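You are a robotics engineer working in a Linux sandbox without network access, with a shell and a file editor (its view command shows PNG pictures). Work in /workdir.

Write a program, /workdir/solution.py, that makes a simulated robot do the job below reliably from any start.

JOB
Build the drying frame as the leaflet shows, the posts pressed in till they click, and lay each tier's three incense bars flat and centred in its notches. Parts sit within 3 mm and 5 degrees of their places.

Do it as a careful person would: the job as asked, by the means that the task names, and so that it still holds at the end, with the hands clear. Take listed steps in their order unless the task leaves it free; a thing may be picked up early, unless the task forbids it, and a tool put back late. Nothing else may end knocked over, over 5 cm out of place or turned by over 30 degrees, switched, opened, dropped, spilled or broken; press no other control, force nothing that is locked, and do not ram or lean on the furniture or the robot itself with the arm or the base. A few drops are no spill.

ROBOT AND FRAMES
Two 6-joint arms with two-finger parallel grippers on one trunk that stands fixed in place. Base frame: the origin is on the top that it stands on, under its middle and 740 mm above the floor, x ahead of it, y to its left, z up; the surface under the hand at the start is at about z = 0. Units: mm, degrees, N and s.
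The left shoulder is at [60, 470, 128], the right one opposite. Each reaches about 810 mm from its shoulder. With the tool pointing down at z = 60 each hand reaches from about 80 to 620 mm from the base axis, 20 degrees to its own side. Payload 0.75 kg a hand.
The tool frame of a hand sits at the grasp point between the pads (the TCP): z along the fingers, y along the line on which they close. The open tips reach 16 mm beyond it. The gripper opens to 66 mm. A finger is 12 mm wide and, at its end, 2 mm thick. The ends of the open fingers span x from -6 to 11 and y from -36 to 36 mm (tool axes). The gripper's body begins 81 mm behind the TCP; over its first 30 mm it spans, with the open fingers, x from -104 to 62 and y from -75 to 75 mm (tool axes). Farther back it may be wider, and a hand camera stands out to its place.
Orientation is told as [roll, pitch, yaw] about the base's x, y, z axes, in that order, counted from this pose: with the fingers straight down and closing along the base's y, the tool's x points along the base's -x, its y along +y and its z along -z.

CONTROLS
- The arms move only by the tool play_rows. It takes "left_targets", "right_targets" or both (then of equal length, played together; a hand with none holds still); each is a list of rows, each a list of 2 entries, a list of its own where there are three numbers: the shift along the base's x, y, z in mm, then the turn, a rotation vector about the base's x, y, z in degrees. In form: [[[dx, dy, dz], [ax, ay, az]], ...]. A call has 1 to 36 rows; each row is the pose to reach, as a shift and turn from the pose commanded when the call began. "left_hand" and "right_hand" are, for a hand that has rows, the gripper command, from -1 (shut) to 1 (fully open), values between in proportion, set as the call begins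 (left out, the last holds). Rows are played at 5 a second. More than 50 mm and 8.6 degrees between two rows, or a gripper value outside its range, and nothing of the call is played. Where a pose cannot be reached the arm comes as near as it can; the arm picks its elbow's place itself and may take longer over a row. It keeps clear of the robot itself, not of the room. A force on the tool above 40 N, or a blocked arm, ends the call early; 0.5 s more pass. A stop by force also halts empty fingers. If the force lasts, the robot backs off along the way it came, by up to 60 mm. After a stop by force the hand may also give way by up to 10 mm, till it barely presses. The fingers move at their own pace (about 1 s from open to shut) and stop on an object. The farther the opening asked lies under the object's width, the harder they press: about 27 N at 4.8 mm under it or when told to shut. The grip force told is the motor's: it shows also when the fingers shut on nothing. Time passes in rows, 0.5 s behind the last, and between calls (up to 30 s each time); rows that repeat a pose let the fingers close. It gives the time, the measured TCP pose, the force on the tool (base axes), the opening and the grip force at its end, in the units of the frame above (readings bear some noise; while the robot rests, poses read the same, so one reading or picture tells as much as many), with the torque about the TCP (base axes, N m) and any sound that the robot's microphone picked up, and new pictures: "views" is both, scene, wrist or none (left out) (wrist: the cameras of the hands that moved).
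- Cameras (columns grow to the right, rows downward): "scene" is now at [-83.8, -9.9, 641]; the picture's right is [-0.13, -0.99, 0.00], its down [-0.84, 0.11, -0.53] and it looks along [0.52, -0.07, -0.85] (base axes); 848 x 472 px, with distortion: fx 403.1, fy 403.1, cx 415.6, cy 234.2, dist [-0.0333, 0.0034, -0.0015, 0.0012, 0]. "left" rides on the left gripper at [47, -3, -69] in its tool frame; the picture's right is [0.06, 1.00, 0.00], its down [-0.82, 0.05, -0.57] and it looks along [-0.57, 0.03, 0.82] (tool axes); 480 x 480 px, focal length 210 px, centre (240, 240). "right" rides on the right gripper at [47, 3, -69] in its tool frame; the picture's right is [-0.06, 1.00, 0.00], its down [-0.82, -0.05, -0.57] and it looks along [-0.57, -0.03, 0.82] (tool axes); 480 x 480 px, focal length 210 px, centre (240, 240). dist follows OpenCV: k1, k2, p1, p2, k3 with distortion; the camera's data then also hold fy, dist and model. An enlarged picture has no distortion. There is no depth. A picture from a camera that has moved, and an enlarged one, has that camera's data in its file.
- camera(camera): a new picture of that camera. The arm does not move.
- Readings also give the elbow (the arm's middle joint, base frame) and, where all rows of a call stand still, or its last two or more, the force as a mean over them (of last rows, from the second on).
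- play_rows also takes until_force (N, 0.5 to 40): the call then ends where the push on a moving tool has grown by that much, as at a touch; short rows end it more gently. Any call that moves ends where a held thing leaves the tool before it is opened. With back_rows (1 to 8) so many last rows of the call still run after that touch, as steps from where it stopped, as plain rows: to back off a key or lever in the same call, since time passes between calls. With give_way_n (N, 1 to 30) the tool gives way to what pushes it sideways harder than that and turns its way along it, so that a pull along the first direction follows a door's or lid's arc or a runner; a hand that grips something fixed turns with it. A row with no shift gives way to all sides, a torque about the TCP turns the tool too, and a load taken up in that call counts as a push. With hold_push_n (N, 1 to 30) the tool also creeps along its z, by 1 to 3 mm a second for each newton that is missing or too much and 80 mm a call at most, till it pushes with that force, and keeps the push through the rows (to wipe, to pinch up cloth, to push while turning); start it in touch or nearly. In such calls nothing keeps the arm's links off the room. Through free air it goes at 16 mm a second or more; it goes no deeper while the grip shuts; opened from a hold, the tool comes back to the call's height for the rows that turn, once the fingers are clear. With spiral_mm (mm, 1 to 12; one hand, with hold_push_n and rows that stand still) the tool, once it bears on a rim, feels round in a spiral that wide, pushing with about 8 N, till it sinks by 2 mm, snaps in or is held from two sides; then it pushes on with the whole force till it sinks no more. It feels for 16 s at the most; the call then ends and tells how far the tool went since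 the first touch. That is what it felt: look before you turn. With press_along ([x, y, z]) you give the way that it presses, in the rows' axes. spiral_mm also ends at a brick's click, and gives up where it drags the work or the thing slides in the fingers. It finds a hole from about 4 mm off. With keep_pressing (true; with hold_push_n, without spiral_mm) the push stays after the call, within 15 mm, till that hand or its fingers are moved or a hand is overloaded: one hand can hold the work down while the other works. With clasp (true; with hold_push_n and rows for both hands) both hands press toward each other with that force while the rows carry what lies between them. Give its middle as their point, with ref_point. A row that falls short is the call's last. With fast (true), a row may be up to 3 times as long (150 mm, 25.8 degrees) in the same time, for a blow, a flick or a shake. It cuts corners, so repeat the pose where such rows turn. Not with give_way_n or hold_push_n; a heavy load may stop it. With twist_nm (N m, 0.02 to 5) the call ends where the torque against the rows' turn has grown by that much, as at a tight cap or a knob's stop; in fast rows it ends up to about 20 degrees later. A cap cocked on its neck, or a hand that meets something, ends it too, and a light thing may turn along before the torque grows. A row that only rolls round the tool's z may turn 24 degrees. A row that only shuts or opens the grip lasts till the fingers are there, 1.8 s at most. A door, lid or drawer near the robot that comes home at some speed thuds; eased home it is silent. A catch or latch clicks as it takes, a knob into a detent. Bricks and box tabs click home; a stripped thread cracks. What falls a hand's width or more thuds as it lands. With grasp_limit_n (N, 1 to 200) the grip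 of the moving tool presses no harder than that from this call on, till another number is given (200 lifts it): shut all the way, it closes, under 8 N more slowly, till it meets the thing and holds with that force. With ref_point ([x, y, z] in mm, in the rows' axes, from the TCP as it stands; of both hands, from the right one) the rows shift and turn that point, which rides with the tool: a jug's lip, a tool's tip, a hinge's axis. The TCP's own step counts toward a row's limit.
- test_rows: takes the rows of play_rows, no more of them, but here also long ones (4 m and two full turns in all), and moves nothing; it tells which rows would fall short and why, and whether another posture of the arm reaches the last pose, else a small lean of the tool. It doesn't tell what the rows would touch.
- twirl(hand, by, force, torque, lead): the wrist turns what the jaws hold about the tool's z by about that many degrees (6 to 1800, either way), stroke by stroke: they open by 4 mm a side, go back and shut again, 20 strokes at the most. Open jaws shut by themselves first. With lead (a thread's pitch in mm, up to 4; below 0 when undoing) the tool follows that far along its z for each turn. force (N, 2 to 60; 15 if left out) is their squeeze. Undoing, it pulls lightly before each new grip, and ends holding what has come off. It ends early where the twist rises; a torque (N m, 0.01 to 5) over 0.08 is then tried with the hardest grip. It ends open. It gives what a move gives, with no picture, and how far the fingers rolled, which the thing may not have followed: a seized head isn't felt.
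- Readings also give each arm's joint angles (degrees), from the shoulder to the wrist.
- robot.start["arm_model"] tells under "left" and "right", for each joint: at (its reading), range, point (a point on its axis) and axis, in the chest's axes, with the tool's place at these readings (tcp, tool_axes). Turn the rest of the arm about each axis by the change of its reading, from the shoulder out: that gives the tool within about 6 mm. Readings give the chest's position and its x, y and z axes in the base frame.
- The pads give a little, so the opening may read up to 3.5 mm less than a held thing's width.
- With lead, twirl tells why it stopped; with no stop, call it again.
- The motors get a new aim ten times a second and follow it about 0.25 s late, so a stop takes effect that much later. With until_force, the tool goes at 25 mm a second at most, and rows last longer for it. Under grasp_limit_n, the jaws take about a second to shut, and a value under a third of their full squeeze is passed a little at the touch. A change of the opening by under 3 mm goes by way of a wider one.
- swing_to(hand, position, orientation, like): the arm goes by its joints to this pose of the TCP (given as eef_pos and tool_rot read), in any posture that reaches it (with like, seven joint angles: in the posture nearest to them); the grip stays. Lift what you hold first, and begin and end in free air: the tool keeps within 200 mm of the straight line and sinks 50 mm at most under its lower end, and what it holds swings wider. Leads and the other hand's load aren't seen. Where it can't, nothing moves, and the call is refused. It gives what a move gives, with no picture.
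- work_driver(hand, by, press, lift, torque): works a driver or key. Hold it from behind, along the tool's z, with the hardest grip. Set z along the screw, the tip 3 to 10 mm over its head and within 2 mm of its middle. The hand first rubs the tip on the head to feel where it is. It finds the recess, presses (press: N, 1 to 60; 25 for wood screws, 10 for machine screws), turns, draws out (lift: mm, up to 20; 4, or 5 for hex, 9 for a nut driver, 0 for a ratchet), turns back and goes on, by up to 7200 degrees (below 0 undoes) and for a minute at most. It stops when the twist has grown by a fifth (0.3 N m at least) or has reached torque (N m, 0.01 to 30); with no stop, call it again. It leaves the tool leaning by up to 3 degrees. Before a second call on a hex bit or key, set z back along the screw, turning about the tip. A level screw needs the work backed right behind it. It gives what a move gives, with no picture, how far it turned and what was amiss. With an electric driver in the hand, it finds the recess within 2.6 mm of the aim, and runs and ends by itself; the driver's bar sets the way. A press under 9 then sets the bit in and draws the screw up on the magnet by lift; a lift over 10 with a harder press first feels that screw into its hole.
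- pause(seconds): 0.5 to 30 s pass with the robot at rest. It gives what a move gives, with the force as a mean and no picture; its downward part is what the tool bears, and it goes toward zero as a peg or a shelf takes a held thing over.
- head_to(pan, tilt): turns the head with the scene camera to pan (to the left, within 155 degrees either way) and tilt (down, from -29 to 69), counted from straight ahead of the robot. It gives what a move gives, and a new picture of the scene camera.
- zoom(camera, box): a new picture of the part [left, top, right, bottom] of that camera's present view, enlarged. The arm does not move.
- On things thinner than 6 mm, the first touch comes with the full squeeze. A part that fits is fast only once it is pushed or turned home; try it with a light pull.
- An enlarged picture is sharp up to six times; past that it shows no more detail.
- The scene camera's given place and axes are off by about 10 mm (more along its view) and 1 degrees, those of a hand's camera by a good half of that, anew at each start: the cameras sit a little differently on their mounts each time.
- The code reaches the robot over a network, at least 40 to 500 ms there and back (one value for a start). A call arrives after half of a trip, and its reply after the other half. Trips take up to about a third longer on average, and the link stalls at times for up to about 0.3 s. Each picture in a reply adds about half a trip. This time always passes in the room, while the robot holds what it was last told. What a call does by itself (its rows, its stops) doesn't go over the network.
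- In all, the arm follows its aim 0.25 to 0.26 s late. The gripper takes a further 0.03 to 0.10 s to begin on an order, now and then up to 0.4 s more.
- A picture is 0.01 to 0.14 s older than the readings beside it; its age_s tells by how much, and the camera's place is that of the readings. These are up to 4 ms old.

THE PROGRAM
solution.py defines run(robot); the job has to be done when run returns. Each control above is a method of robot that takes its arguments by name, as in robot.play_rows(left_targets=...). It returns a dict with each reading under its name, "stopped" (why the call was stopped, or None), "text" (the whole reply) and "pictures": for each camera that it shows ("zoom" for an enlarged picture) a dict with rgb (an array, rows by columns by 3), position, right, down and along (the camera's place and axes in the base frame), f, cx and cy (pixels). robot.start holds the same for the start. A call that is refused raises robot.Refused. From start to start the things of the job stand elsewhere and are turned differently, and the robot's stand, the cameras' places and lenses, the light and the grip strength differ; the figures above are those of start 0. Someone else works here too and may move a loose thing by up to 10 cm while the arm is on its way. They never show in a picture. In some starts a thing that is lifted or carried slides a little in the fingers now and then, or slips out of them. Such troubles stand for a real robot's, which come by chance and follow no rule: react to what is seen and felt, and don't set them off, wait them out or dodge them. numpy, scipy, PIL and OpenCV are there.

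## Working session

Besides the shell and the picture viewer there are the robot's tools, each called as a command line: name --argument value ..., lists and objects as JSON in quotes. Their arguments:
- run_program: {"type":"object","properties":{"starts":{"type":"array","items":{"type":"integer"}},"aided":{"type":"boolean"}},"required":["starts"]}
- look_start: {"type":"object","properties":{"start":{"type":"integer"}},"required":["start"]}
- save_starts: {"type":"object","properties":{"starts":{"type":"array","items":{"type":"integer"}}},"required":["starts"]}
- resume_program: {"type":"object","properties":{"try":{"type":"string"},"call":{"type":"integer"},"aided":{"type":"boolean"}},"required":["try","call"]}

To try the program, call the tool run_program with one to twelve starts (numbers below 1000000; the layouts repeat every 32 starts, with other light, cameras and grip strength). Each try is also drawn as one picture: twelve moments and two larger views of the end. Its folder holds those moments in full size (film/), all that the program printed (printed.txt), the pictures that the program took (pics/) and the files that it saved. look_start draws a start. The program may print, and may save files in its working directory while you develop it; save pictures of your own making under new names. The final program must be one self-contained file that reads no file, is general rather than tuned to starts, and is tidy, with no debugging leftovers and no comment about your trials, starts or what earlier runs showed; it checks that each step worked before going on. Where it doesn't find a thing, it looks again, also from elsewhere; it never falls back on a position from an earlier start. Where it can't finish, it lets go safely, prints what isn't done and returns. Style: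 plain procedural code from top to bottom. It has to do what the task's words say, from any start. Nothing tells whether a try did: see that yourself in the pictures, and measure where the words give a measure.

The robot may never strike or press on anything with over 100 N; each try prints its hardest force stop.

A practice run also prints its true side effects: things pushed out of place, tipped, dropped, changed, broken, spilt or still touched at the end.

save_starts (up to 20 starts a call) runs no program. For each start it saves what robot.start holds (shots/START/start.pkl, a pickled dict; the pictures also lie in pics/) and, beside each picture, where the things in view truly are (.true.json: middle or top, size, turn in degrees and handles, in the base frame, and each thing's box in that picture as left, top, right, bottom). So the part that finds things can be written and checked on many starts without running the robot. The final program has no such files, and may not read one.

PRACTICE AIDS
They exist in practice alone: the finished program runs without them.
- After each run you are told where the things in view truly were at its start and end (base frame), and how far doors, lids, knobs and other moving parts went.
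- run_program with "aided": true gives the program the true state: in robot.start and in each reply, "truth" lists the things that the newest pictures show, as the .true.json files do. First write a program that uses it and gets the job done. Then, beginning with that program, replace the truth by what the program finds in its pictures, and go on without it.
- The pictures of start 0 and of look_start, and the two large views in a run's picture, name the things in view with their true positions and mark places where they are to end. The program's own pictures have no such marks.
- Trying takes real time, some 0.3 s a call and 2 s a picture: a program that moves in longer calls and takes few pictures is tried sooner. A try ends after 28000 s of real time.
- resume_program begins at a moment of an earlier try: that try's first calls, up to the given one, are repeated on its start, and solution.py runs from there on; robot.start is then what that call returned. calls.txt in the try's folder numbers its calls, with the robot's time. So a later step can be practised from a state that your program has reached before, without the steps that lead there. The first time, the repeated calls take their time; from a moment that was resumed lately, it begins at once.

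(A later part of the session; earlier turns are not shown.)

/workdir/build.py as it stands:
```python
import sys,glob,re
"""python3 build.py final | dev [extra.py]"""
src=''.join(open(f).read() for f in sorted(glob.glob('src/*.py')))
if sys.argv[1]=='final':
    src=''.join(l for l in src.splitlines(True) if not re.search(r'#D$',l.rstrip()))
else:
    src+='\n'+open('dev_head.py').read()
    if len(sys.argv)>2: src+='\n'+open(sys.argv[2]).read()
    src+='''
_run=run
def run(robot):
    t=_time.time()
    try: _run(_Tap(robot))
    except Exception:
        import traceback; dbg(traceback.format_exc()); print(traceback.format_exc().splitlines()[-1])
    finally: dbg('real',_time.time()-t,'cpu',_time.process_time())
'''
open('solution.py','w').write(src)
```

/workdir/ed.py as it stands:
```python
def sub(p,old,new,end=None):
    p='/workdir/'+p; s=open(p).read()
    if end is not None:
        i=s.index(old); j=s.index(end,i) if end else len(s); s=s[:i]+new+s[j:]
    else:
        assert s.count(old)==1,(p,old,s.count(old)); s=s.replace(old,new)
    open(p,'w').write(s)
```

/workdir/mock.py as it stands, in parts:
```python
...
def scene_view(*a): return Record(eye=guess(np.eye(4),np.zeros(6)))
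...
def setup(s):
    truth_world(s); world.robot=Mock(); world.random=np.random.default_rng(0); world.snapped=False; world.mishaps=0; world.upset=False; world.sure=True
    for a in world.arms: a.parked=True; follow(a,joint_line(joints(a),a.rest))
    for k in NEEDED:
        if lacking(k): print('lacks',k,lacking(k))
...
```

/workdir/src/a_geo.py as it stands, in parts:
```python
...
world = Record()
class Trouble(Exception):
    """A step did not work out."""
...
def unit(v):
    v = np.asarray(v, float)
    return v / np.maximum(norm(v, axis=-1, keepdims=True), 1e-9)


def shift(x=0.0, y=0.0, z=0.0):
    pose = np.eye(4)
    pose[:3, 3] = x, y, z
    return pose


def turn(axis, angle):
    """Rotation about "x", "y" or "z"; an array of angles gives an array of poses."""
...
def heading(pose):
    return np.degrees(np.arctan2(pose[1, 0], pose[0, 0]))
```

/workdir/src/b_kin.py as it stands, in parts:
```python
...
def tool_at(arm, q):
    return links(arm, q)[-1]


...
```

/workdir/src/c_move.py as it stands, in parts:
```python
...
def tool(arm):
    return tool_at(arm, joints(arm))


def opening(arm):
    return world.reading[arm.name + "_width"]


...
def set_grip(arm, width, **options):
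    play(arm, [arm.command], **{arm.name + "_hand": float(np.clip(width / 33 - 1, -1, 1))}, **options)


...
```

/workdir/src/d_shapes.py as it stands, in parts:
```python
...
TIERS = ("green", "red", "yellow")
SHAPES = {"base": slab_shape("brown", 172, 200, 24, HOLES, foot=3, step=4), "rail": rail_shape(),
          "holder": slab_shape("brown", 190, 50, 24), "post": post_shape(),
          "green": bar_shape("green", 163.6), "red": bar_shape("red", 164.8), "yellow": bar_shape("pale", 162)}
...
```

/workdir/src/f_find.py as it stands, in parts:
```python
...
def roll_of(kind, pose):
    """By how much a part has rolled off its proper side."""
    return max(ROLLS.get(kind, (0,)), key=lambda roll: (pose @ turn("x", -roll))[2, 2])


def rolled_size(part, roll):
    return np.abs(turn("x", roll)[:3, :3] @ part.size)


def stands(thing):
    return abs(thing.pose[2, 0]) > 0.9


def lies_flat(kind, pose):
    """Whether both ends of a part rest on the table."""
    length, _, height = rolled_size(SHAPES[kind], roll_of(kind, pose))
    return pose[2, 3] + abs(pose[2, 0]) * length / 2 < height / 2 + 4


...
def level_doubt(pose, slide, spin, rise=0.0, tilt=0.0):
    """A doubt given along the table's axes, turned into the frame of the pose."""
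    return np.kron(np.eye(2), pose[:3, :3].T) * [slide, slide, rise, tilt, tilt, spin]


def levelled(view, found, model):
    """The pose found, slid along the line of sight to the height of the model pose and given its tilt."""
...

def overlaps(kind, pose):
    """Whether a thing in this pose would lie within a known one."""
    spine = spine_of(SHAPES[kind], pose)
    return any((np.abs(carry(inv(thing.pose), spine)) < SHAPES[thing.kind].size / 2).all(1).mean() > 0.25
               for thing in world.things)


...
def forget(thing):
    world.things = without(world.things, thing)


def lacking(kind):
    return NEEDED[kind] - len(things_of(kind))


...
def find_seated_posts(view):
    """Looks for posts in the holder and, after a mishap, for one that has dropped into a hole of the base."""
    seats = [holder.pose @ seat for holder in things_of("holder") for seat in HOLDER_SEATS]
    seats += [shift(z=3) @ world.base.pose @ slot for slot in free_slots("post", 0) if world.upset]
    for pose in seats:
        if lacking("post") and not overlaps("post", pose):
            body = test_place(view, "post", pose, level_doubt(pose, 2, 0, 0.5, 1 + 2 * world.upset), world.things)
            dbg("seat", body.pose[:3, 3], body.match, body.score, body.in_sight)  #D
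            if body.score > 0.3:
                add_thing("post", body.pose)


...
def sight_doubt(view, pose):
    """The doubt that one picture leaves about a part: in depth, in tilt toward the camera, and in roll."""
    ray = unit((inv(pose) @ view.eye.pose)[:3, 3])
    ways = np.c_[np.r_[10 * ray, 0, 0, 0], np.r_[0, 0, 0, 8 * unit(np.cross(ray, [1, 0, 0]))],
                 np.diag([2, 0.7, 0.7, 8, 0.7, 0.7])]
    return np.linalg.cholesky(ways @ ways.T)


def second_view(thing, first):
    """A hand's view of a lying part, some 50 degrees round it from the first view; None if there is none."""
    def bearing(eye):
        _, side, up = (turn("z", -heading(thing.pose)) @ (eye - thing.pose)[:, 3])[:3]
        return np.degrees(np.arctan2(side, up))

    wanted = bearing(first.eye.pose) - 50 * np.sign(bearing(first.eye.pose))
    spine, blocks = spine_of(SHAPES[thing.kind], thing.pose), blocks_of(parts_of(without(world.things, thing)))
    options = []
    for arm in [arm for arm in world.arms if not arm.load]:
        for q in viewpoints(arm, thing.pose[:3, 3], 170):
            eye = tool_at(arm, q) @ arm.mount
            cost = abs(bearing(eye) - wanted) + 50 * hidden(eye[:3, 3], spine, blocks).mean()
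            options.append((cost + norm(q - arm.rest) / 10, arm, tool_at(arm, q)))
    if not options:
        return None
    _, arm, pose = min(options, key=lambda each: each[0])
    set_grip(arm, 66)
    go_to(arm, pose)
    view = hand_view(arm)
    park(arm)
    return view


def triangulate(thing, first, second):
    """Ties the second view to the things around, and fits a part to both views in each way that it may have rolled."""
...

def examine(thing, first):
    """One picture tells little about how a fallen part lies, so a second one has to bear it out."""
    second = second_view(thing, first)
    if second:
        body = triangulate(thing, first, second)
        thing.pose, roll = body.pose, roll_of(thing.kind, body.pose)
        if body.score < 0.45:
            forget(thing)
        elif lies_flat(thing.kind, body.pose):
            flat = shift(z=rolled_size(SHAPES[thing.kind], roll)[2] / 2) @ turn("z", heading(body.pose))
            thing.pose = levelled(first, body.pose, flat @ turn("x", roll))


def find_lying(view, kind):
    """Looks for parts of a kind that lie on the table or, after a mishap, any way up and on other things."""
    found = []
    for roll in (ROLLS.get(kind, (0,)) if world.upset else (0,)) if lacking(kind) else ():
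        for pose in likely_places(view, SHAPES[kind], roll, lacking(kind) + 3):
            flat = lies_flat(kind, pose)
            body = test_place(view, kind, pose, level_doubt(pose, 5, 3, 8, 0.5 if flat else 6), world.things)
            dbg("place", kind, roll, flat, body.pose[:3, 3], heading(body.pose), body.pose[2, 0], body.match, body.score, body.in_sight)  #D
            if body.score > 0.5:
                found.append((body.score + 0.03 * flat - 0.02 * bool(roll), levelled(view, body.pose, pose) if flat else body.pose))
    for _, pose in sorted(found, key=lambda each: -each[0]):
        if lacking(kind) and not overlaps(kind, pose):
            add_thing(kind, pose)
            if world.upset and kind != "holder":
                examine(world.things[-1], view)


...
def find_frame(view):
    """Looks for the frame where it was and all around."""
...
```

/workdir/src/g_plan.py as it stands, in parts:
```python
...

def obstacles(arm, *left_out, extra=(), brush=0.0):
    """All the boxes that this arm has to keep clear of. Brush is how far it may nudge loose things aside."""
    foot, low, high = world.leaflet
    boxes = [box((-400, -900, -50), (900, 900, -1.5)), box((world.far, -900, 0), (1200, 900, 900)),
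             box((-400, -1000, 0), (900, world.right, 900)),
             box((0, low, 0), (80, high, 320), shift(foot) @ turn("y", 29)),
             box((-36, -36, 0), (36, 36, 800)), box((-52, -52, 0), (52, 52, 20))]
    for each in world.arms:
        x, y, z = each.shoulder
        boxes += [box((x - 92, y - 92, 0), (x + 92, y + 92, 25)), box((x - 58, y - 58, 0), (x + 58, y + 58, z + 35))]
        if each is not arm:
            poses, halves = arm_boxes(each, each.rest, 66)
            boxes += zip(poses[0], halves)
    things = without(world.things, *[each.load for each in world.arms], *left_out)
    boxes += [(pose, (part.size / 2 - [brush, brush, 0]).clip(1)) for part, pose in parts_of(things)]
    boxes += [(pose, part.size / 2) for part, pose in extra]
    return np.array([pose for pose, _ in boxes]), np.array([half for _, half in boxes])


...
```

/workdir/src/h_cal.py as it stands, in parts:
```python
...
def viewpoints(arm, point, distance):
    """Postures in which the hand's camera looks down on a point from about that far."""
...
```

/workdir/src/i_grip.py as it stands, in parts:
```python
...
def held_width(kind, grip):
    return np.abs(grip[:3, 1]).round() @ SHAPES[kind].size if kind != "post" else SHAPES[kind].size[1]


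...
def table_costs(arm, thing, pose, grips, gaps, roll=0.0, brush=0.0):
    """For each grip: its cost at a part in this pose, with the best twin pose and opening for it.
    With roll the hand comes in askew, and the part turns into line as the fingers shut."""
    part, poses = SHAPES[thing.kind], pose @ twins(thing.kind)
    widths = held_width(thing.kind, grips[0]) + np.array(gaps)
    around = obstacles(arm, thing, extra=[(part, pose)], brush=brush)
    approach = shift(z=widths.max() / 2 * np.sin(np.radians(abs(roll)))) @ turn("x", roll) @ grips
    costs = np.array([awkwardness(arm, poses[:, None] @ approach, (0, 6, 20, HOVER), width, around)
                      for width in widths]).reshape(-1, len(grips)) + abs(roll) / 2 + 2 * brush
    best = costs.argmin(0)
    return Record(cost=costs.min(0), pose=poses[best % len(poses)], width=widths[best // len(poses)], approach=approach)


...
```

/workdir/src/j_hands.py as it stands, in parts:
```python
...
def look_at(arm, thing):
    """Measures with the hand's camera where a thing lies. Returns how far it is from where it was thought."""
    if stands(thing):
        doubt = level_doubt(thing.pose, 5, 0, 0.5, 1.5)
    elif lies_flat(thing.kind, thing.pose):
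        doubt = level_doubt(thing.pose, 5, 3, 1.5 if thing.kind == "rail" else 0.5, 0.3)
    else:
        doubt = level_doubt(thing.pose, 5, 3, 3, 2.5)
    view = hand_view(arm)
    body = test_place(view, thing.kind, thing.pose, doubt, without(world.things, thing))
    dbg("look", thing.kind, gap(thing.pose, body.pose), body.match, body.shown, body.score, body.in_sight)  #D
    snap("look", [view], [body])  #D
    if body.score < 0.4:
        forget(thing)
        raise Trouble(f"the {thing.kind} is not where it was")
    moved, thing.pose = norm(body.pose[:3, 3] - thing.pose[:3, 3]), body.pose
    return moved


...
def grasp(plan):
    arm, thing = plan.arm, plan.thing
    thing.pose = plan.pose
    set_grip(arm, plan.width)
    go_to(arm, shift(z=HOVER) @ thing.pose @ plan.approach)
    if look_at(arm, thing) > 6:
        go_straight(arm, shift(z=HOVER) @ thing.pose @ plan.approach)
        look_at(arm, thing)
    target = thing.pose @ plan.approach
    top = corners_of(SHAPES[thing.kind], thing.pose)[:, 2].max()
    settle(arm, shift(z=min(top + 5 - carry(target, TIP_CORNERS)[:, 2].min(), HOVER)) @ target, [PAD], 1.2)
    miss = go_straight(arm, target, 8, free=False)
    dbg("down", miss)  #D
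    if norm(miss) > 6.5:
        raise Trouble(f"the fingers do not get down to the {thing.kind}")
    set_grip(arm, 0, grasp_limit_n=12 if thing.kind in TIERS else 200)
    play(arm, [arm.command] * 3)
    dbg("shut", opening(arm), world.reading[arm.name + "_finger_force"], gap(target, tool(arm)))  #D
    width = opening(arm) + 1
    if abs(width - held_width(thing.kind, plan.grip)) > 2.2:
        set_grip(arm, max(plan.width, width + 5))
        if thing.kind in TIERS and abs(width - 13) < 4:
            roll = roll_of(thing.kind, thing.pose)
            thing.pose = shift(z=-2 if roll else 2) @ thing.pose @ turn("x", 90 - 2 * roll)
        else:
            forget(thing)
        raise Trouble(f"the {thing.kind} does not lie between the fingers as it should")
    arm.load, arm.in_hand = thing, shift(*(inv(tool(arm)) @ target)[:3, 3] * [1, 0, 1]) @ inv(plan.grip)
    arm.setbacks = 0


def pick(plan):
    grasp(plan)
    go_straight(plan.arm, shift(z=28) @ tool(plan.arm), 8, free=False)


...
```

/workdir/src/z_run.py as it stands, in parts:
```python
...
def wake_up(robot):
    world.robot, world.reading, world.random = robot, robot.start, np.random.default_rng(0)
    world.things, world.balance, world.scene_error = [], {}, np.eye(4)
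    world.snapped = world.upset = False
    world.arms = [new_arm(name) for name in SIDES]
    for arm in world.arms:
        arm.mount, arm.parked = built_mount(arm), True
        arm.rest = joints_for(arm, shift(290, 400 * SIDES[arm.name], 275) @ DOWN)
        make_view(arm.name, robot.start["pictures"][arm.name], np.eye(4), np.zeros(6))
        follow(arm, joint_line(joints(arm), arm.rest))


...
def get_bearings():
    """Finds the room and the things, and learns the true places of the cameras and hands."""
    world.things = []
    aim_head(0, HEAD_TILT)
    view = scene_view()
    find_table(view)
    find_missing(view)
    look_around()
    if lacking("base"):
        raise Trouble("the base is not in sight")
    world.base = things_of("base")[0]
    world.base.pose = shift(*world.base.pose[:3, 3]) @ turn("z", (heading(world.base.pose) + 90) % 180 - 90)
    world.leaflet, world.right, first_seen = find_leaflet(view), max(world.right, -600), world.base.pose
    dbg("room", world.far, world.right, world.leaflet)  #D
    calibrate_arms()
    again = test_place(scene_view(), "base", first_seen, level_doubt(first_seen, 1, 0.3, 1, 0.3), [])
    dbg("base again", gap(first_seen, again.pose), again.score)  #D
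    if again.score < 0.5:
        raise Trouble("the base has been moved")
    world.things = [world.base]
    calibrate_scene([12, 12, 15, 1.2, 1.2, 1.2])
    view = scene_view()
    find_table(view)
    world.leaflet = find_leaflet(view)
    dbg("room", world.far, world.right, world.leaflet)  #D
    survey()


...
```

View /workdir/tmp/a.png

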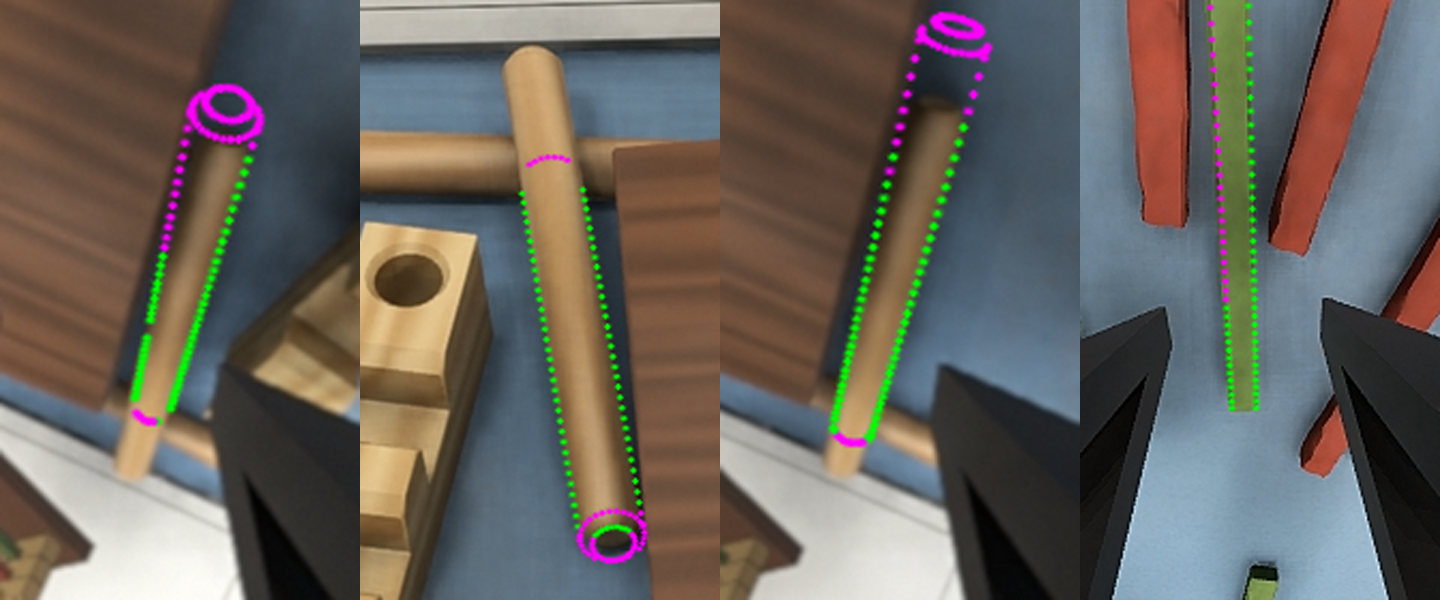

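```bash
cd /workdir && python3 - <<'EOF'
from ed import sub
sub('src/f_find.py','''np.r_[10 * ray, 0, 0, 0], np.r_[0, 0, 0, 8 * unit(np.cross(ray, [1, 0, 0]))],
                 np.diag([2, 0.7''','''np.r_[12 * ray, 0, 0, 0], np.r_[0, 0, 0, 12 * unit(np.cross(ray, [1, 0, 0]))],
                 np.diag([6, 0.7''')
sub('src/f_find.py','''            options.append((cost + norm(q - arm.rest) / 10, arm, tool_at(arm, q)))
''','''            options.append((cost + norm(q - arm.rest) / 10 + world.random.uniform(0, 10), arm, tool_at(arm, q)))
''')
sub('src/f_find.py','def examine(thing, first):','''def examine(thing, first):
    """One picture tells little about how a fallen part lies, so a second one has to bear it out."""
    second = second_view(thing, first)
    body = second and triangulate(thing, first, second)
    if not body or body.score < 0.55:
        forget(thing)
        world.mirages.append(thing)
    elif lies_flat(thing.kind, body.pose):
        roll = roll_of(thing.kind, body.pose)
        flat = shift(z=rolled_size(SHAPES[thing.kind], roll)[2] / 2) @ turn("z", heading(body.pose)) @ turn("x", roll)
        thing.pose = levelled(first, body.pose, flat)
    else:
        thing.pose = body.pose


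''','def find_lying')
sub('src/f_find.py','''            if body.score > 0.5:
                found.append((body.score + 0.03 * flat - 0.02 * bool(roll), levelled(view, body.pose, pose) if flat else body.pose))
    for _, pose in sorted(found, key=lambda each: -each[0]):
        if lacking(kind) and not overlaps(kind, pose):
''','''            if body.score > (0.4 if world.upset else 0.5):
                found.append((body.score + 0.03 * flat, levelled(view, body.pose, pose) if flat else body.pose))
    for _, pose in sorted(found, key=lambda each: -each[0]):
        if lacking(kind) and not overlaps(kind, pose, world.things + world.mirages):
''')
sub('src/f_find.py','''def overlaps(kind, pose):
    """Whether a thing in this pose would lie within a known one."""
''','''def overlaps(kind, pose, things):
    """Whether a thing in this pose would lie within one of the others."""
''')
sub('src/f_find.py','''.all(1).mean() > 0.25
               for thing in world.things)''','''.all(1).mean() > 0.25
               for thing in things)''')
sub('src/f_find.py','not overlaps("post", pose):','not overlaps("post", pose, world.things):')
sub('src/z_run.py','world.things, world.balance, world.scene_error = [], {}, np.eye(4)','world.things, world.mirages, world.balance, world.scene_error = [], [], {}, np.eye(4)')
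sub('src/z_run.py','''    view = scene_view()
    find_frame(view)
''','''    view, world.mirages = scene_view(), []
    find_frame(view)
''')
sub('src/g_plan.py','''def obstacles(arm, *left_out, extra=(), brush=0.0):
    """All the boxes that this arm has to keep clear of. Brush is how far it may nudge loose things aside."""
''','''def obstacles(arm, *left_out, extra=(), brush=(0, 0, 0)):
    """All the boxes that this arm has to keep clear of. Brush is how far along x, y and z it may graze things."""
''')
sub('src/g_plan.py','(part.size / 2 - [brush, brush, 0]).clip(1))','(part.size / 2 - brush @ pose[:3, :3] ** 2).clip(1))')
sub('src/i_grip.py','''    around = obstacles(arm, thing, extra=[(part, pose)], brush=brush)
''','''    propped = abs(pose[2, 0]) < 0.9 and not lies_flat(thing.kind, pose)
    around = obstacles(arm, thing, extra=[(part, pose)], brush=np.array([brush, brush, 4 * propped]))
''')
sub('src/j_hands.py','''        doubt = level_doubt(thing.pose, 5, 3, 3, 2.5)
''','''        doubt = level_doubt(thing.pose, 4, 2, 1, 1)
''')
sub('src/j_hands.py','''    target = thing.pose @ plan.approach
''','''    propped = not (stands(thing) or lies_flat(thing.kind, thing.pose))
    target = shift(z=-1.5 * propped) @ thing.pose @ plan.approach
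''')
sub('src/j_hands.py','''    width = opening(arm) + 1
''','''    width = opening(arm) + 1
    fits = abs(width - held_width(thing.kind, plan.grip)) <= 2.2
    if not fits and not (thing.kind in TIERS and abs(width - 13) < 4):
        set_grip(arm, max(plan.width, width + 5))
        forget(thing)
        raise Trouble(f"the {thing.kind} does not lie between the fingers as it should")
    arm.load, arm.in_hand = thing, shift(*(inv(tool(arm)) @ target)[:3, 3] * [1, 0, 1]) @ inv(plan.grip)
    arm.setbacks = 0
    if not fits:
        arm.in_hand = arm.in_hand @ turn("x", 90 - 2 * roll_of(thing.kind, thing.pose))
        raise Trouble(f"the {thing.kind} has rolled over between the fingers")


''','def pick(plan)')
EOF
grep -n "world.upset\|world.things" mock.py mock2.py | head; cat mock2.py | head -60
```

```text
mock.py:25:                    for t in world.things:
mock.py:40:    truth_world(s); world.robot=Mock(); world.random=np.random.default_rng(0); world.snapped=False; world.mishaps=0; world.upset=False; world.sure=True
exec(open('mock.py').read().split("if __name__=='__main__':\n    for s in map(int,sys.argv[1:]):\n        setup")[0])
LOST=[]
_forget=forget
def forget(t):
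    _forget(t); LOST.append(t)
def survey():
    world.sure=True
    while LOST:
        t=LOST.pop(); r=roll_of(t.kind,t.pose); P=t.pose@turn('x',-r); print('  tipped to',r,'tilt',np.degrees(np.arccos(P[2,2])).round())
        add_thing(t.kind,shift(*t.pose[:2,3],rolled_size(SHAPES[t.kind],r)[2]/2)@turn('z',heading(P))@turn('x',r))
for s in map(int,sys.argv[1:]):
    setup(s); t=time.time(); rng=np.random.default_rng(s)
    def roll(t,r): t.pose=shift(*t.pose[:2,3],rolled_size(SHAPES[t.kind],r)[2]/2)@turn('z',heading(t.pose))@turn('x',r)
    R=things_of('rail'); roll(R[0],90); roll(R[1],180); roll(R[2],-90); roll(things_of('green')[0],90); roll(things_of('red')[1],90)
    p=things_of('post')[0]; p.pose=free_spots(p)[rng.integers(30)]
    p=things_of('post')[1]; r=R[3].pose; p.pose=resting_poses(relief(3),(r[:2,3]+r[:2,1]*30+r[:2,0]*34)[None],heading(r)+90,108,12)[0]; print(p.pose)
    wake_up=lambda r:None; get_bearings=lambda:None
    run(None); print(s,'calls',world.robot.n,'cpu',time.time()-t)
```

```bash
cd /workdir && cat mock.py | cut -c1-260; cat > t46.py <<'EOF'
exec(open('mock.py').read().split("if __name__=='__main__':\n    for s in map(int,sys.argv[1:]):\n        setup")[0])
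setup(0)
for x in range(650,0,-100):
    print(x,[tuple(len(viewpoints(a,np.array([x,y,6.]),170)) for a in world.arms) for y in range(500,-501,-125)])
EOF
python3 t46.py
```

```text
"""kinematic stand-in for the robot: catches python errors in planning and handling"""
exec(open('t24.py').read().split("if __name__")[0])
QUIET=True; _dbg=dbg
def dbg(*a):
    if not QUIET or a[0] in('plan','MISHAP','turn'): _dbg(*a)
snap=lambda *a:None
class Mock:
    class Refused(Exception): pass
    def __init__(s):
        s.r=dict(world.reading); s.cmd={a.name:a.command for a in world.arms}; s.n=0
    def play_rows(s,**k):
        s.n+=1; s.r=dict(s.r,stopped=None,heard='snap')
        for a in world.arms:
            n=a.name
            if n+'_targets' in k:
                rows=np.array(k[n+'_targets']).reshape(-1,6); assert np.isfinite(rows).all() and len(rows)<=36
                P=[s.cmd[n]]+[nudged(s.cmd[n],r) for r in rows]
                for p,q in zip(P,P[1:]): g=gap(p,q); assert norm(g[:3])<50 and norm(g[3:])<8.6,g
                s.cmd[n]=P[-1]; s.r['time_s']=round(s.r['time_s']+len(rows)/5+1,1)
                q=joints_for(a,P[-1]); q=q+LAG[:,0]+LAG[:,1]*weight_torques(a,q); assert np.isfinite(q).all(); T=tool_at(a,q)
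                s.r[n+'_eef_pos']=T[:3,3]; s.r[n+'_tool_rot']=Rotation.from_matrix((T@inv(DOWN))[:3,:3]).as_euler('xyz',degrees=True)
                s.r[n+'_joint angles']=np.insert(q*([-1,1,1,-1,1,-1] if n=='left' else 1),2,0)
                if n+'_hand' in k:
                    w=(k[n+'_hand']+1)*33
                    for t in world.things:
                        o=inv(t.pose)@T@shift(*PAD); h=SHAPES[t.kind].size/2
                        if t is a.load: w=max(w,2*h[1]-1); t.pose=T@a.in_hand
                        elif (np.abs(o[:3,3])<h+2).all(): w=max(w,(2*h[1] if t.kind=='post' else 2*h[np.abs(o[:3,1]).argmax()])-1)
                    s.r[n+'_width']=w
        return s.r
def fit(views,bodies,others=(),sought=None):
    for b in bodies: b.match=np.ones(len(views)); b.shown=np.ones(len(views))*100
def search(*a): pass
def filled(*a): return 1,1
def hand_view(arm): return Record(eye=guess(tool(arm)@arm.mount,np.zeros(6)))
def scene_view(*a): return Record(eye=guess(np.eye(4),np.zeros(6)))
def survey(): world.sure=True
def test_threaded(view,slot,others): return Record(pose=world.base.pose@slot,score=1,match=1,shown=1,in_sight=1)
def setup(s):
    truth_world(s); world.robot=Mock(); world.random=np.random.default_rng(0); world.snapped=False; world.mishaps=0; world.upset=False; world.sure=True
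    for a in world.arms: a.parked=True; follow(a,joint_line(joints(a),a.rest))
    for k in NEEDED:
        if lacking(k): print('lacks',k,lacking(k))
if __name__=='__main__':
    for s in map(int,sys.argv[1:]):
        setup(s); t=time.time()
        wake_up=lambda r:None; get_bearings=lambda:None
        run(None); print(s,'calls',world.robot.n,'cpu',time.time()-t)
650 [(96, 0), (90, 0), (33, 0), (0, 0), (0, 0), (0, 0), (0, 9), (0, 54), (0, 9)]
550 [(247, 0), (220, 0), (125, 0), (38, 0), (13, 16), (0, 30), (0, 82), (0, 178), (0, 14)]
450 [(263, 0), (194, 0), (6, 0), (162, 15), (90, 88), (16, 187), (0, 200), (0, 182), (0, 15)]
350 [(252, 0), (167, 0), (0, 2), (185, 64), (225, 221), (51, 227), (5, 203), (0, 163), (0, 11)]
250 [(137, 0), (96, 0), (32, 19), (188, 82), (173, 201), (67, 225), (13, 125), (0, 64), (0, 1)]
150 [(8, 0), (0, 0), (166, 16), (178, 44), (40, 64), (28, 153), (6, 14), (0, 0), (0, 0)]
50 [(2, 0), (0, 0), (186, 3), (138, 0), (3, 1), (0, 82), (1, 25), (0, 0), (0, 0)]
```

```bash
cd /workdir && python3 - <<'EOF'
from ed import sub
sub('src/f_find.py','''        for q in viewpoints(arm, thing.pose[:3, 3], 170):
''','''        for q in viewpoints(arm, thing.pose[:3, 3], 170) + viewpoints(arm, thing.pose[:3, 3], 230):
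''')
sub('src/f_find.py','''            options.append((cost + norm(q - arm.rest) / 10 + world.random.uniform(0, 10), arm, tool_at(arm, q)))
''','''            cost += norm(q - arm.rest) / 10 + norm((eye - thing.pose)[:, 3]) / 6 + world.random.uniform(0, 10)
            options.append((cost, arm, tool_at(arm, q)))
''')
sub('src/f_find.py','def examine(thing, first):','''def examine(thing, first, score):
    """One picture tells little about how a fallen part lies, so a second one has to bear it out."""
    second = second_view(thing, first)
    body = triangulate(thing, first, second) if second else Record(pose=thing.pose, score=score - 0.25)
    if body.score < 0.55:
''','        forget(thing)')
sub('src/f_find.py','for _, pose in sorted(found','for score, pose in sorted(found')
sub('src/f_find.py','examine(world.things[-1], view)','examine(world.things[-1], view, score)')
EOF
sed -i 's/len(viewpoints(a,np.array(\[x,y,6.\]),170))/len(viewpoints(a,np.array([x,y,6.]),230))/' t46.py; python3 t46.py; python3 mock2.py 0 2>&1 | tail -2;  (echo "STOP_AFTER=0; DROP_P=0.6"; cat inject.py) > tmp/x.py; python3 build.py dev tmp/x.py
```

```text
650 [(89, 0), (107, 0), (74, 0), (17, 0), (3, 4), (0, 10), (0, 36), (0, 58), (0, 14)]
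550 [(222, 0), (222, 0), (160, 0), (97, 8), (43, 34), (10, 86), (0, 155), (0, 154), (0, 19)]
450 [(253, 0), (245, 0), (123, 1), (207, 28), (104, 99), (30, 222), (1, 231), (0, 158), (0, 19)]
350 [(239, 0), (220, 0), (118, 8), (218, 66), (180, 189), (57, 217), (11, 193), (0, 130), (0, 14)]
250 [(177, 0), (156, 0), (155, 22), (211, 64), (163, 186), (55, 172), (15, 84), (0, 56), (0, 5)]
150 [(25, 0), (10, 0), (187, 15), (179, 36), (49, 56), (20, 95), (6, 13), (0, 0), (0, 0)]
50 [(24, 0), (16, 0), (210, 0), (145, 0), (13, 5), (0, 53), (1, 23), (0, 4), (0, 0)]
The frame is built and filled.
0 calls 401 cpu 85.09790515899658
```

run_program --starts '[0,1,2,3,5]' --aided true

```text
start 0: the program ran to its end; ended at 1787 s after 687 calls; force stops 0; side effects: none; picture: runs/020_start0/film.png
truly, at the start (base frame, mm): drying frame base middle [423.0, -32.0, 12.0], turned -84.0 degrees; notched rail middle [643.0, 349.0, 14.0], turned 27.0 degrees; notched rail middle [448.0, -185.0, 14.0], turned 9.0 degrees; fresh pine bar middle [224.0, 165.0, 6.0], turned -75.0 degrees; fresh pine bar middle [154.0, 282.0, 6.0], turned -93.0 degrees; fresh pine bar middle [289.0, 158.0, 6.0], turned -100.0 degrees; notched rail middle [401.0, 122.0, 14.0], turned -10.0 degrees; notched rail middle [391.0, -238.0, 14.0], turned 1.0 degrees; fresh rose bar middle [158.0, -51.0, 6.0], turned -79.0 degrees; fresh rose bar middle [81.0, -190.0, 6.0], turned -23.0 degrees; fresh rose bar middle [242.0, -60.0, 6.0], turned -75.0 degrees; notched rail middle [467.0, 212.0, 14.0], turned -1.0 degrees; notched rail middle [409.0, -308.0, 14.0], turned 0.0 degrees; fresh sandalwood bar middle [550.0, -397.0, 6.0], turned 5.0 degrees; fresh sandalwood bar middle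 [255.0, -287.0, 6.0], turned -89.0 degrees; fresh sandalwood bar middle [287.0, -245.0, 6.0], turned -90.0 degrees
truly, at the end (base frame, mm): drying frame base middle [404.0, -37.0, 12.0], turned -92.0 degrees; notched rail middle [643.0, 349.0, 14.0], turned 27.0 degrees; notched rail middle [448.0, -185.0, 14.0], turned 9.0 degrees; fresh pine bar middle [224.0, 165.0, 6.0], turned -75.0 degrees; fresh pine bar middle [154.0, 282.0, 6.0], turned -93.0 degrees; fresh pine bar middle [289.0, 158.0, 6.0], turned -100.0 degrees; notched rail middle [401.0, 122.0, 14.0], turned -10.0 degrees; notched rail middle [391.0, -238.0, 14.0], turned 1.0 degrees; fresh rose bar middle [158.0, -51.0, 6.0], turned -79.0 degrees; fresh rose bar middle [81.0, -190.0, 6.0], turned -23.0 degrees; fresh rose bar middle [242.0, -60.0, 6.0], turned -75.0 degrees; notched rail middle [467.0, 212.0, 14.0], turned -1.0 degrees; notched rail middle [409.0, -308.0, 14.0], turned 0.0 degrees; fresh sandalwood bar middle [550.0, -397.0, 6.0], turned 5.0 degrees; fresh sandalwood bar middle [255.0, -287.0, 6.0], turned -89.0 degrees; fresh sandalwood bar middle [287.0, -245.0, 6.0], turned -90.0 degrees
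Mishap: the post has slipped out
Mishap: the post does not go in
Mishap: the post does not go in
Mishap: the post does not go in
Mishap: the post does not go in
Mishap: the post does not go in
Mishap: the post has slipped out
Mishap: the post does not go in
Mishap: it is unclear how the post sits in the hand
Mishap: the post does not go in
Mishap: the post does not go in
Not done: the posts, the rails of tier 1, the green bars, the rails of tier 2, the red bars, the rails of tier 3, the yellow bars

start 1: the program ran to its end; ended at 1364 s after 515 calls; force stops 0; side effects: none; picture: runs/020_start1/film.png
truly, at the start (base frame, mm): drying frame base middle [421.0, -43.0, 12.0], turned -80.0 degrees; notched rail middle [429.0, 104.0, 14.0], turned -4.0 degrees; notched rail middle [379.0, -194.0, 14.0], turned -2.0 degrees; fresh pine bar middle [134.0, 109.0, 6.0], turned 110.0 degrees; fresh pine bar middle [249.0, 214.0, 6.0], turned 93.0 degrees; fresh pine bar middle [299.0, 217.0, 6.0], turned -97.0 degrees; notched rail middle [423.0, 150.0, 14.0], turned -2.0 degrees; notched rail middle [433.0, -236.0, 14.0], turned -1.0 degrees; fresh rose bar middle [215.0, -20.0, 6.0], turned -92.0 degrees; fresh rose bar middle [93.0, -154.0, 6.0], turned 46.0 degrees; fresh rose bar middle [264.0, 29.0, 6.0], turned -99.0 degrees; notched rail middle [412.0, 200.0, 14.0], turned -3.0 degrees; notched rail middle [403.0, -290.0, 14.0], turned -6.0 degrees; fresh sandalwood bar middle [197.0, -288.0, 6.0], turned -81.0 degrees; fresh sandalwood bar middle [260.0, -339.0, 6.0], turned -91.0 degrees; fresh sandalwood bar middle [514.0, -400.0, 6.0], turned -145.0 degrees
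truly, at the end (base frame, mm): drying frame base middle [422.0, -41.0, 12.0], turned -80.0 degrees; notched rail middle [431.0, 106.0, 14.0], turned -4.0 degrees; notched rail middle [383.0, -194.0, 14.0], turned -2.0 degrees; fresh pine bar middle [455.0, -34.0, 45.0], turned -80.0 degrees; fresh pine bar middle [423.0, -42.0, 45.0], turned 100.0 degrees; fresh pine bar middle [388.0, -46.0, 45.0], turned 99.0 degrees; notched rail middle [424.0, 150.0, 14.0], turned -1.0 degrees; notched rail middle [433.0, -235.0, 14.0], turned -1.0 degrees; fresh rose bar middle [215.0, -20.0, 6.0], turned -92.0 degrees; fresh rose bar middle [93.0, -154.0, 6.0], turned 46.0 degrees; fresh rose bar middle [264.0, 29.0, 6.0], turned -98.0 degrees; notched rail middle [412.0, 17.0, 38.0], turned -170.0 degrees; notched rail middle [432.0, -100.0, 38.0], turned -170.0 degrees; fresh sandalwood bar middle [197.0, -288.0, 6.0], turned -81.0 degrees; fresh sandalwood bar middle [260.0, -339.0, 6.0], turned -91.0 degrees; fresh sandalwood bar middle [514.0, -400.0, 6.0], turned -145.0 degrees
Mishap: the post has slipped out
Mishap: the post has slipped out
Mishap: the rail has slipped out
Mishap: the rail has slipped out
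Mishap: the rail has slipped out
Mishap: the green has slipped out
Mishap: the green has slipped out
The frame is built and filled.

start 2: the program ran to its end; ended at 2671 s after 966 calls; force stops 0; side effects: none; picture: runs/020_start2/film.png
truly, at the start (base frame, mm): drying frame base middle [408.0, -14.0, 12.0], turned -91.0 degrees; notched rail middle [596.0, 319.0, 14.0], turned -115.0 degrees; notched rail middle [420.0, -195.0, 14.0], turned 140.0 degrees; fresh pine bar middle [181.0, 264.0, 6.0], turned 93.0 degrees; fresh pine bar middle [241.0, 150.0, 6.0], turned -86.0 degrees; fresh pine bar middle [295.0, 146.0, 6.0], turned -91.0 degrees; notched rail middle [395.0, 149.0, 14.0], turned 6.0 degrees; notched rail middle [456.0, -379.0, 14.0], turned 166.0 degrees; fresh rose bar middle [172.0, 28.0, 6.0], turned -100.0 degrees; fresh rose bar middle [223.0, -60.0, 6.0], turned -91.0 degrees; fresh rose bar middle [270.0, -58.0, 6.0], turned -80.0 degrees; notched rail middle [451.0, 228.0, 14.0], turned 0.0 degrees; notched rail middle [462.0, -304.0, 14.0], turned 2.0 degrees; fresh sandalwood bar middle [21.0, -150.0, 6.0], turned 156.0 degrees; fresh sandalwood bar middle [157.0, -210.0, 6.0], turned -82.0 degrees; fresh sandalwood bar middle [318.0, -271.0, 6.0], turned -98.0 degrees
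truly, at the end (base frame, mm): drying frame base middle [406.0, -12.0, 12.0], turned -91.0 degrees; notched rail middle [596.0, 319.0, 14.0], turned -115.0 degrees; notched rail middle [405.0, -72.0, 38.0], turned 179.0 degrees; fresh pine bar middle [406.0, -11.0, 45.0], turned 89.0 degrees; fresh pine bar middle [440.0, -12.0, 45.0], turned -91.0 degrees; fresh pine bar middle [372.0, -11.0, 45.0], turned -91.0 degrees; notched rail middle [96.0, 150.0, 14.0], turned -91.0 degrees; notched rail middle [456.0, -379.0, 14.0], turned 166.0 degrees; fresh rose bar middle [172.0, 28.0, 6.0], turned -100.0 degrees; fresh rose bar middle [222.0, -61.0, 6.0], turned -91.0 degrees; fresh rose bar middle [283.0, -49.0, 6.0], turned -90.0 degrees; notched rail middle [408.0, 48.0, 38.0], turned 179.0 degrees; notched rail middle [462.0, -304.0, 14.0], turned 2.0 degrees; fresh sandalwood bar middle [21.0, -150.0, 6.0], turned 156.0 degrees; fresh sandalwood bar middle [157.0, -210.0, 6.0], turned -82.0 degrees; fresh sandalwood bar middle [318.0, -271.0, 6.0], turned -98.0 degrees
Mishap: the post has slipped out
Mishap: the post does not go in
Mishap: the post does not go in
Mishap: the post does not go in
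Mishap: the post does not go in
Mishap: the post does not go in
Mishap: the post does not go in
Mishap: the post does not go in
Mishap: there is no free way to that place
Mishap: the post has slipped out
Mishap: the rail has slipped out
Mishap: the rail has slipped out
Mishap: the green has slipped out
Mishap: the green has slipped out
Mishap: the red has rolled over between the fingers
The frame is built and filled.

start 3: the program ran to its end; ended at 1696 s after 683 calls; force stops 0; side effects: none; picture: runs/020_start3/film.png
truly, at the start (base frame, mm): drying frame base middle [421.0, -38.0, 12.0], turned -98.0 degrees; notched rail middle [387.0, 107.0, 14.0], turned -1.0 degrees; notched rail middle [378.0, -189.0, 14.0], turned -7.0 degrees; fresh pine bar middle [101.0, 216.0, 6.0], turned -59.0 degrees; fresh pine bar middle [401.0, 209.0, 6.0], turned 176.0 degrees; fresh pine bar middle [239.0, 178.0, 6.0], turned -57.0 degrees; notched rail middle [411.0, 148.0, 14.0], turned 0.0 degrees; notched rail middle [410.0, -242.0, 14.0], turned 0.0 degrees; fresh rose bar middle [189.0, 5.0, 6.0], turned -100.0 degrees; fresh rose bar middle [239.0, -56.0, 6.0], turned -90.0 degrees; fresh rose bar middle [299.0, -20.0, 6.0], turned -90.0 degrees; notched rail middle [519.0, 364.0, 14.0], turned 3.0 degrees; notched rail middle [457.0, -284.0, 14.0], turned -2.0 degrees; fresh sandalwood bar middle [187.0, -339.0, 6.0], turned 129.0 degrees; fresh sandalwood bar middle [128.0, -134.0, 6.0], turned 161.0 degrees; fresh sandalwood bar middle [393.0, -377.0, 6.0], turned 158.0 degrees
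truly, at the end (base frame, mm): drying frame base middle [418.0, -40.0, 12.0], turned -98.0 degrees; notched rail middle [387.0, 107.0, 14.0], turned -1.0 degrees; notched rail middle [378.0, -189.0, 14.0], turned -7.0 degrees; fresh pine bar middle [101.0, 216.0, 6.0], turned -59.0 degrees; fresh pine bar middle [401.0, 209.0, 6.0], turned 176.0 degrees; fresh pine bar middle [239.0, 178.0, 6.0], turned -57.0 degrees; notched rail middle [411.0, 148.0, 14.0], turned 0.0 degrees; notched rail middle [410.0, -242.0, 14.0], turned 0.0 degrees; fresh rose bar middle [189.0, 5.0, 6.0], turned -100.0 degrees; fresh rose bar middle [239.0, -56.0, 6.0], turned -90.0 degrees; fresh rose bar middle [299.0, -20.0, 6.0], turned -90.0 degrees; notched rail middle [519.0, 364.0, 14.0], turned 3.0 degrees; notched rail middle [457.0, -284.0, 14.0], turned -2.0 degrees; fresh sandalwood bar middle [187.0, -339.0, 6.0], turned 129.0 degrees; fresh sandalwood bar middle [128.0, -134.0, 6.0], turned 161.0 degrees; fresh sandalwood bar middle [393.0, -377.0, 6.0], turned 158.0 degrees
Mishap: the post has slipped out
Mishap: the post has slipped out
Mishap: the post does not go in
Mishap: the post does not go in
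Mishap: the post does not go in
Mishap: the post does not go in
Mishap: the post does not go in
Mishap: the post does not go in
Mishap: the post does not go in
Mishap: the post does not go in
Mishap: the post does not go in
Not done: the posts, the rails of tier 1, the green bars, the rails of tier 2, the red bars, the rails of tier 3, the yellow bars

start 5: the program ran to its end; ended at 1575 s after 634 calls; force stops 0; side effects: none; picture: runs/020_start5/film.png
truly, at the start (base frame, mm): drying frame base middle [420.0, -52.0, 12.0], turned -86.0 degrees; notched rail middle [428.0, 86.0, 14.0], turned -5.0 degrees; notched rail middle [379.0, -191.0, 14.0], turned 1.0 degrees; fresh pine bar middle [243.0, 41.0, 6.0], turned -89.0 degrees; fresh pine bar middle [181.0, 220.0, 6.0], turned -89.0 degrees; fresh pine bar middle [287.0, 155.0, 6.0], turned -90.0 degrees; notched rail middle [389.0, 143.0, 14.0], turned 1.0 degrees; notched rail middle [503.0, -264.0, 14.0], turned -23.0 degrees; fresh rose bar middle [173.0, 2.0, 6.0], turned -70.0 degrees; fresh rose bar middle [65.0, 194.0, 6.0], turned -104.0 degrees; fresh rose bar middle [295.0, -36.0, 6.0], turned -89.0 degrees; notched rail middle [396.0, 358.0, 14.0], turned -176.0 degrees; notched rail middle [295.0, -409.0, 14.0], turned 155.0 degrees; fresh sandalwood bar middle [186.0, -234.0, 6.0], turned -88.0 degrees; fresh sandalwood bar middle [243.0, -240.0, 6.0], turned -79.0 degrees; fresh sandalwood bar middle [77.0, -133.0, 6.0], turned 92.0 degrees
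truly, at the end (base frame, mm): drying frame base middle [420.0, -52.0, 12.0], turned -86.0 degrees; notched rail middle [428.0, 86.0, 14.0], turned -5.0 degrees; notched rail middle [379.0, -191.0, 14.0], turned 1.0 degrees; fresh pine bar middle [243.0, 41.0, 6.0], turned -89.0 degrees; fresh pine bar middle [181.0, 220.0, 6.0], turned -89.0 degrees; fresh pine bar middle [287.0, 155.0, 6.0], turned -90.0 degrees; notched rail middle [389.0, 143.0, 14.0], turned 1.0 degrees; notched rail middle [503.0, -264.0, 14.0], turned -23.0 degrees; fresh rose bar middle [173.0, 2.0, 6.0], turned -70.0 degrees; fresh rose bar middle [65.0, 194.0, 6.0], turned -104.0 degrees; fresh rose bar middle [294.0, -36.0, 6.0], turned -89.0 degrees; notched rail middle [396.0, 358.0, 14.0], turned -176.0 degrees; notched rail middle [295.0, -409.0, 14.0], turned 155.0 degrees; fresh sandalwood bar middle [186.0, -234.0, 6.0], turned -88.0 degrees; fresh sandalwood bar middle [243.0, -240.0, 6.0], turned -79.0 degrees; fresh sandalwood bar middle [77.0, -133.0, 6.0], turned 92.0 degrees
Mishap: the post has slipped out
Mishap: the post has slipped out
Mishap: the post does not go in
Mishap: the post does not go in
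Mishap: the post does not go in
Mishap: the post does not go in
Mishap: the post does not go in
Mishap: the post does not go in
Mishap: the post does not go in
Mishap: the post does not go in
Mishap: the post does not go in
Not done: the posts, the rails of tier 1, the green bars, the rails of tier 2, the red bars, the rails of tier 3, the yellow bars
```

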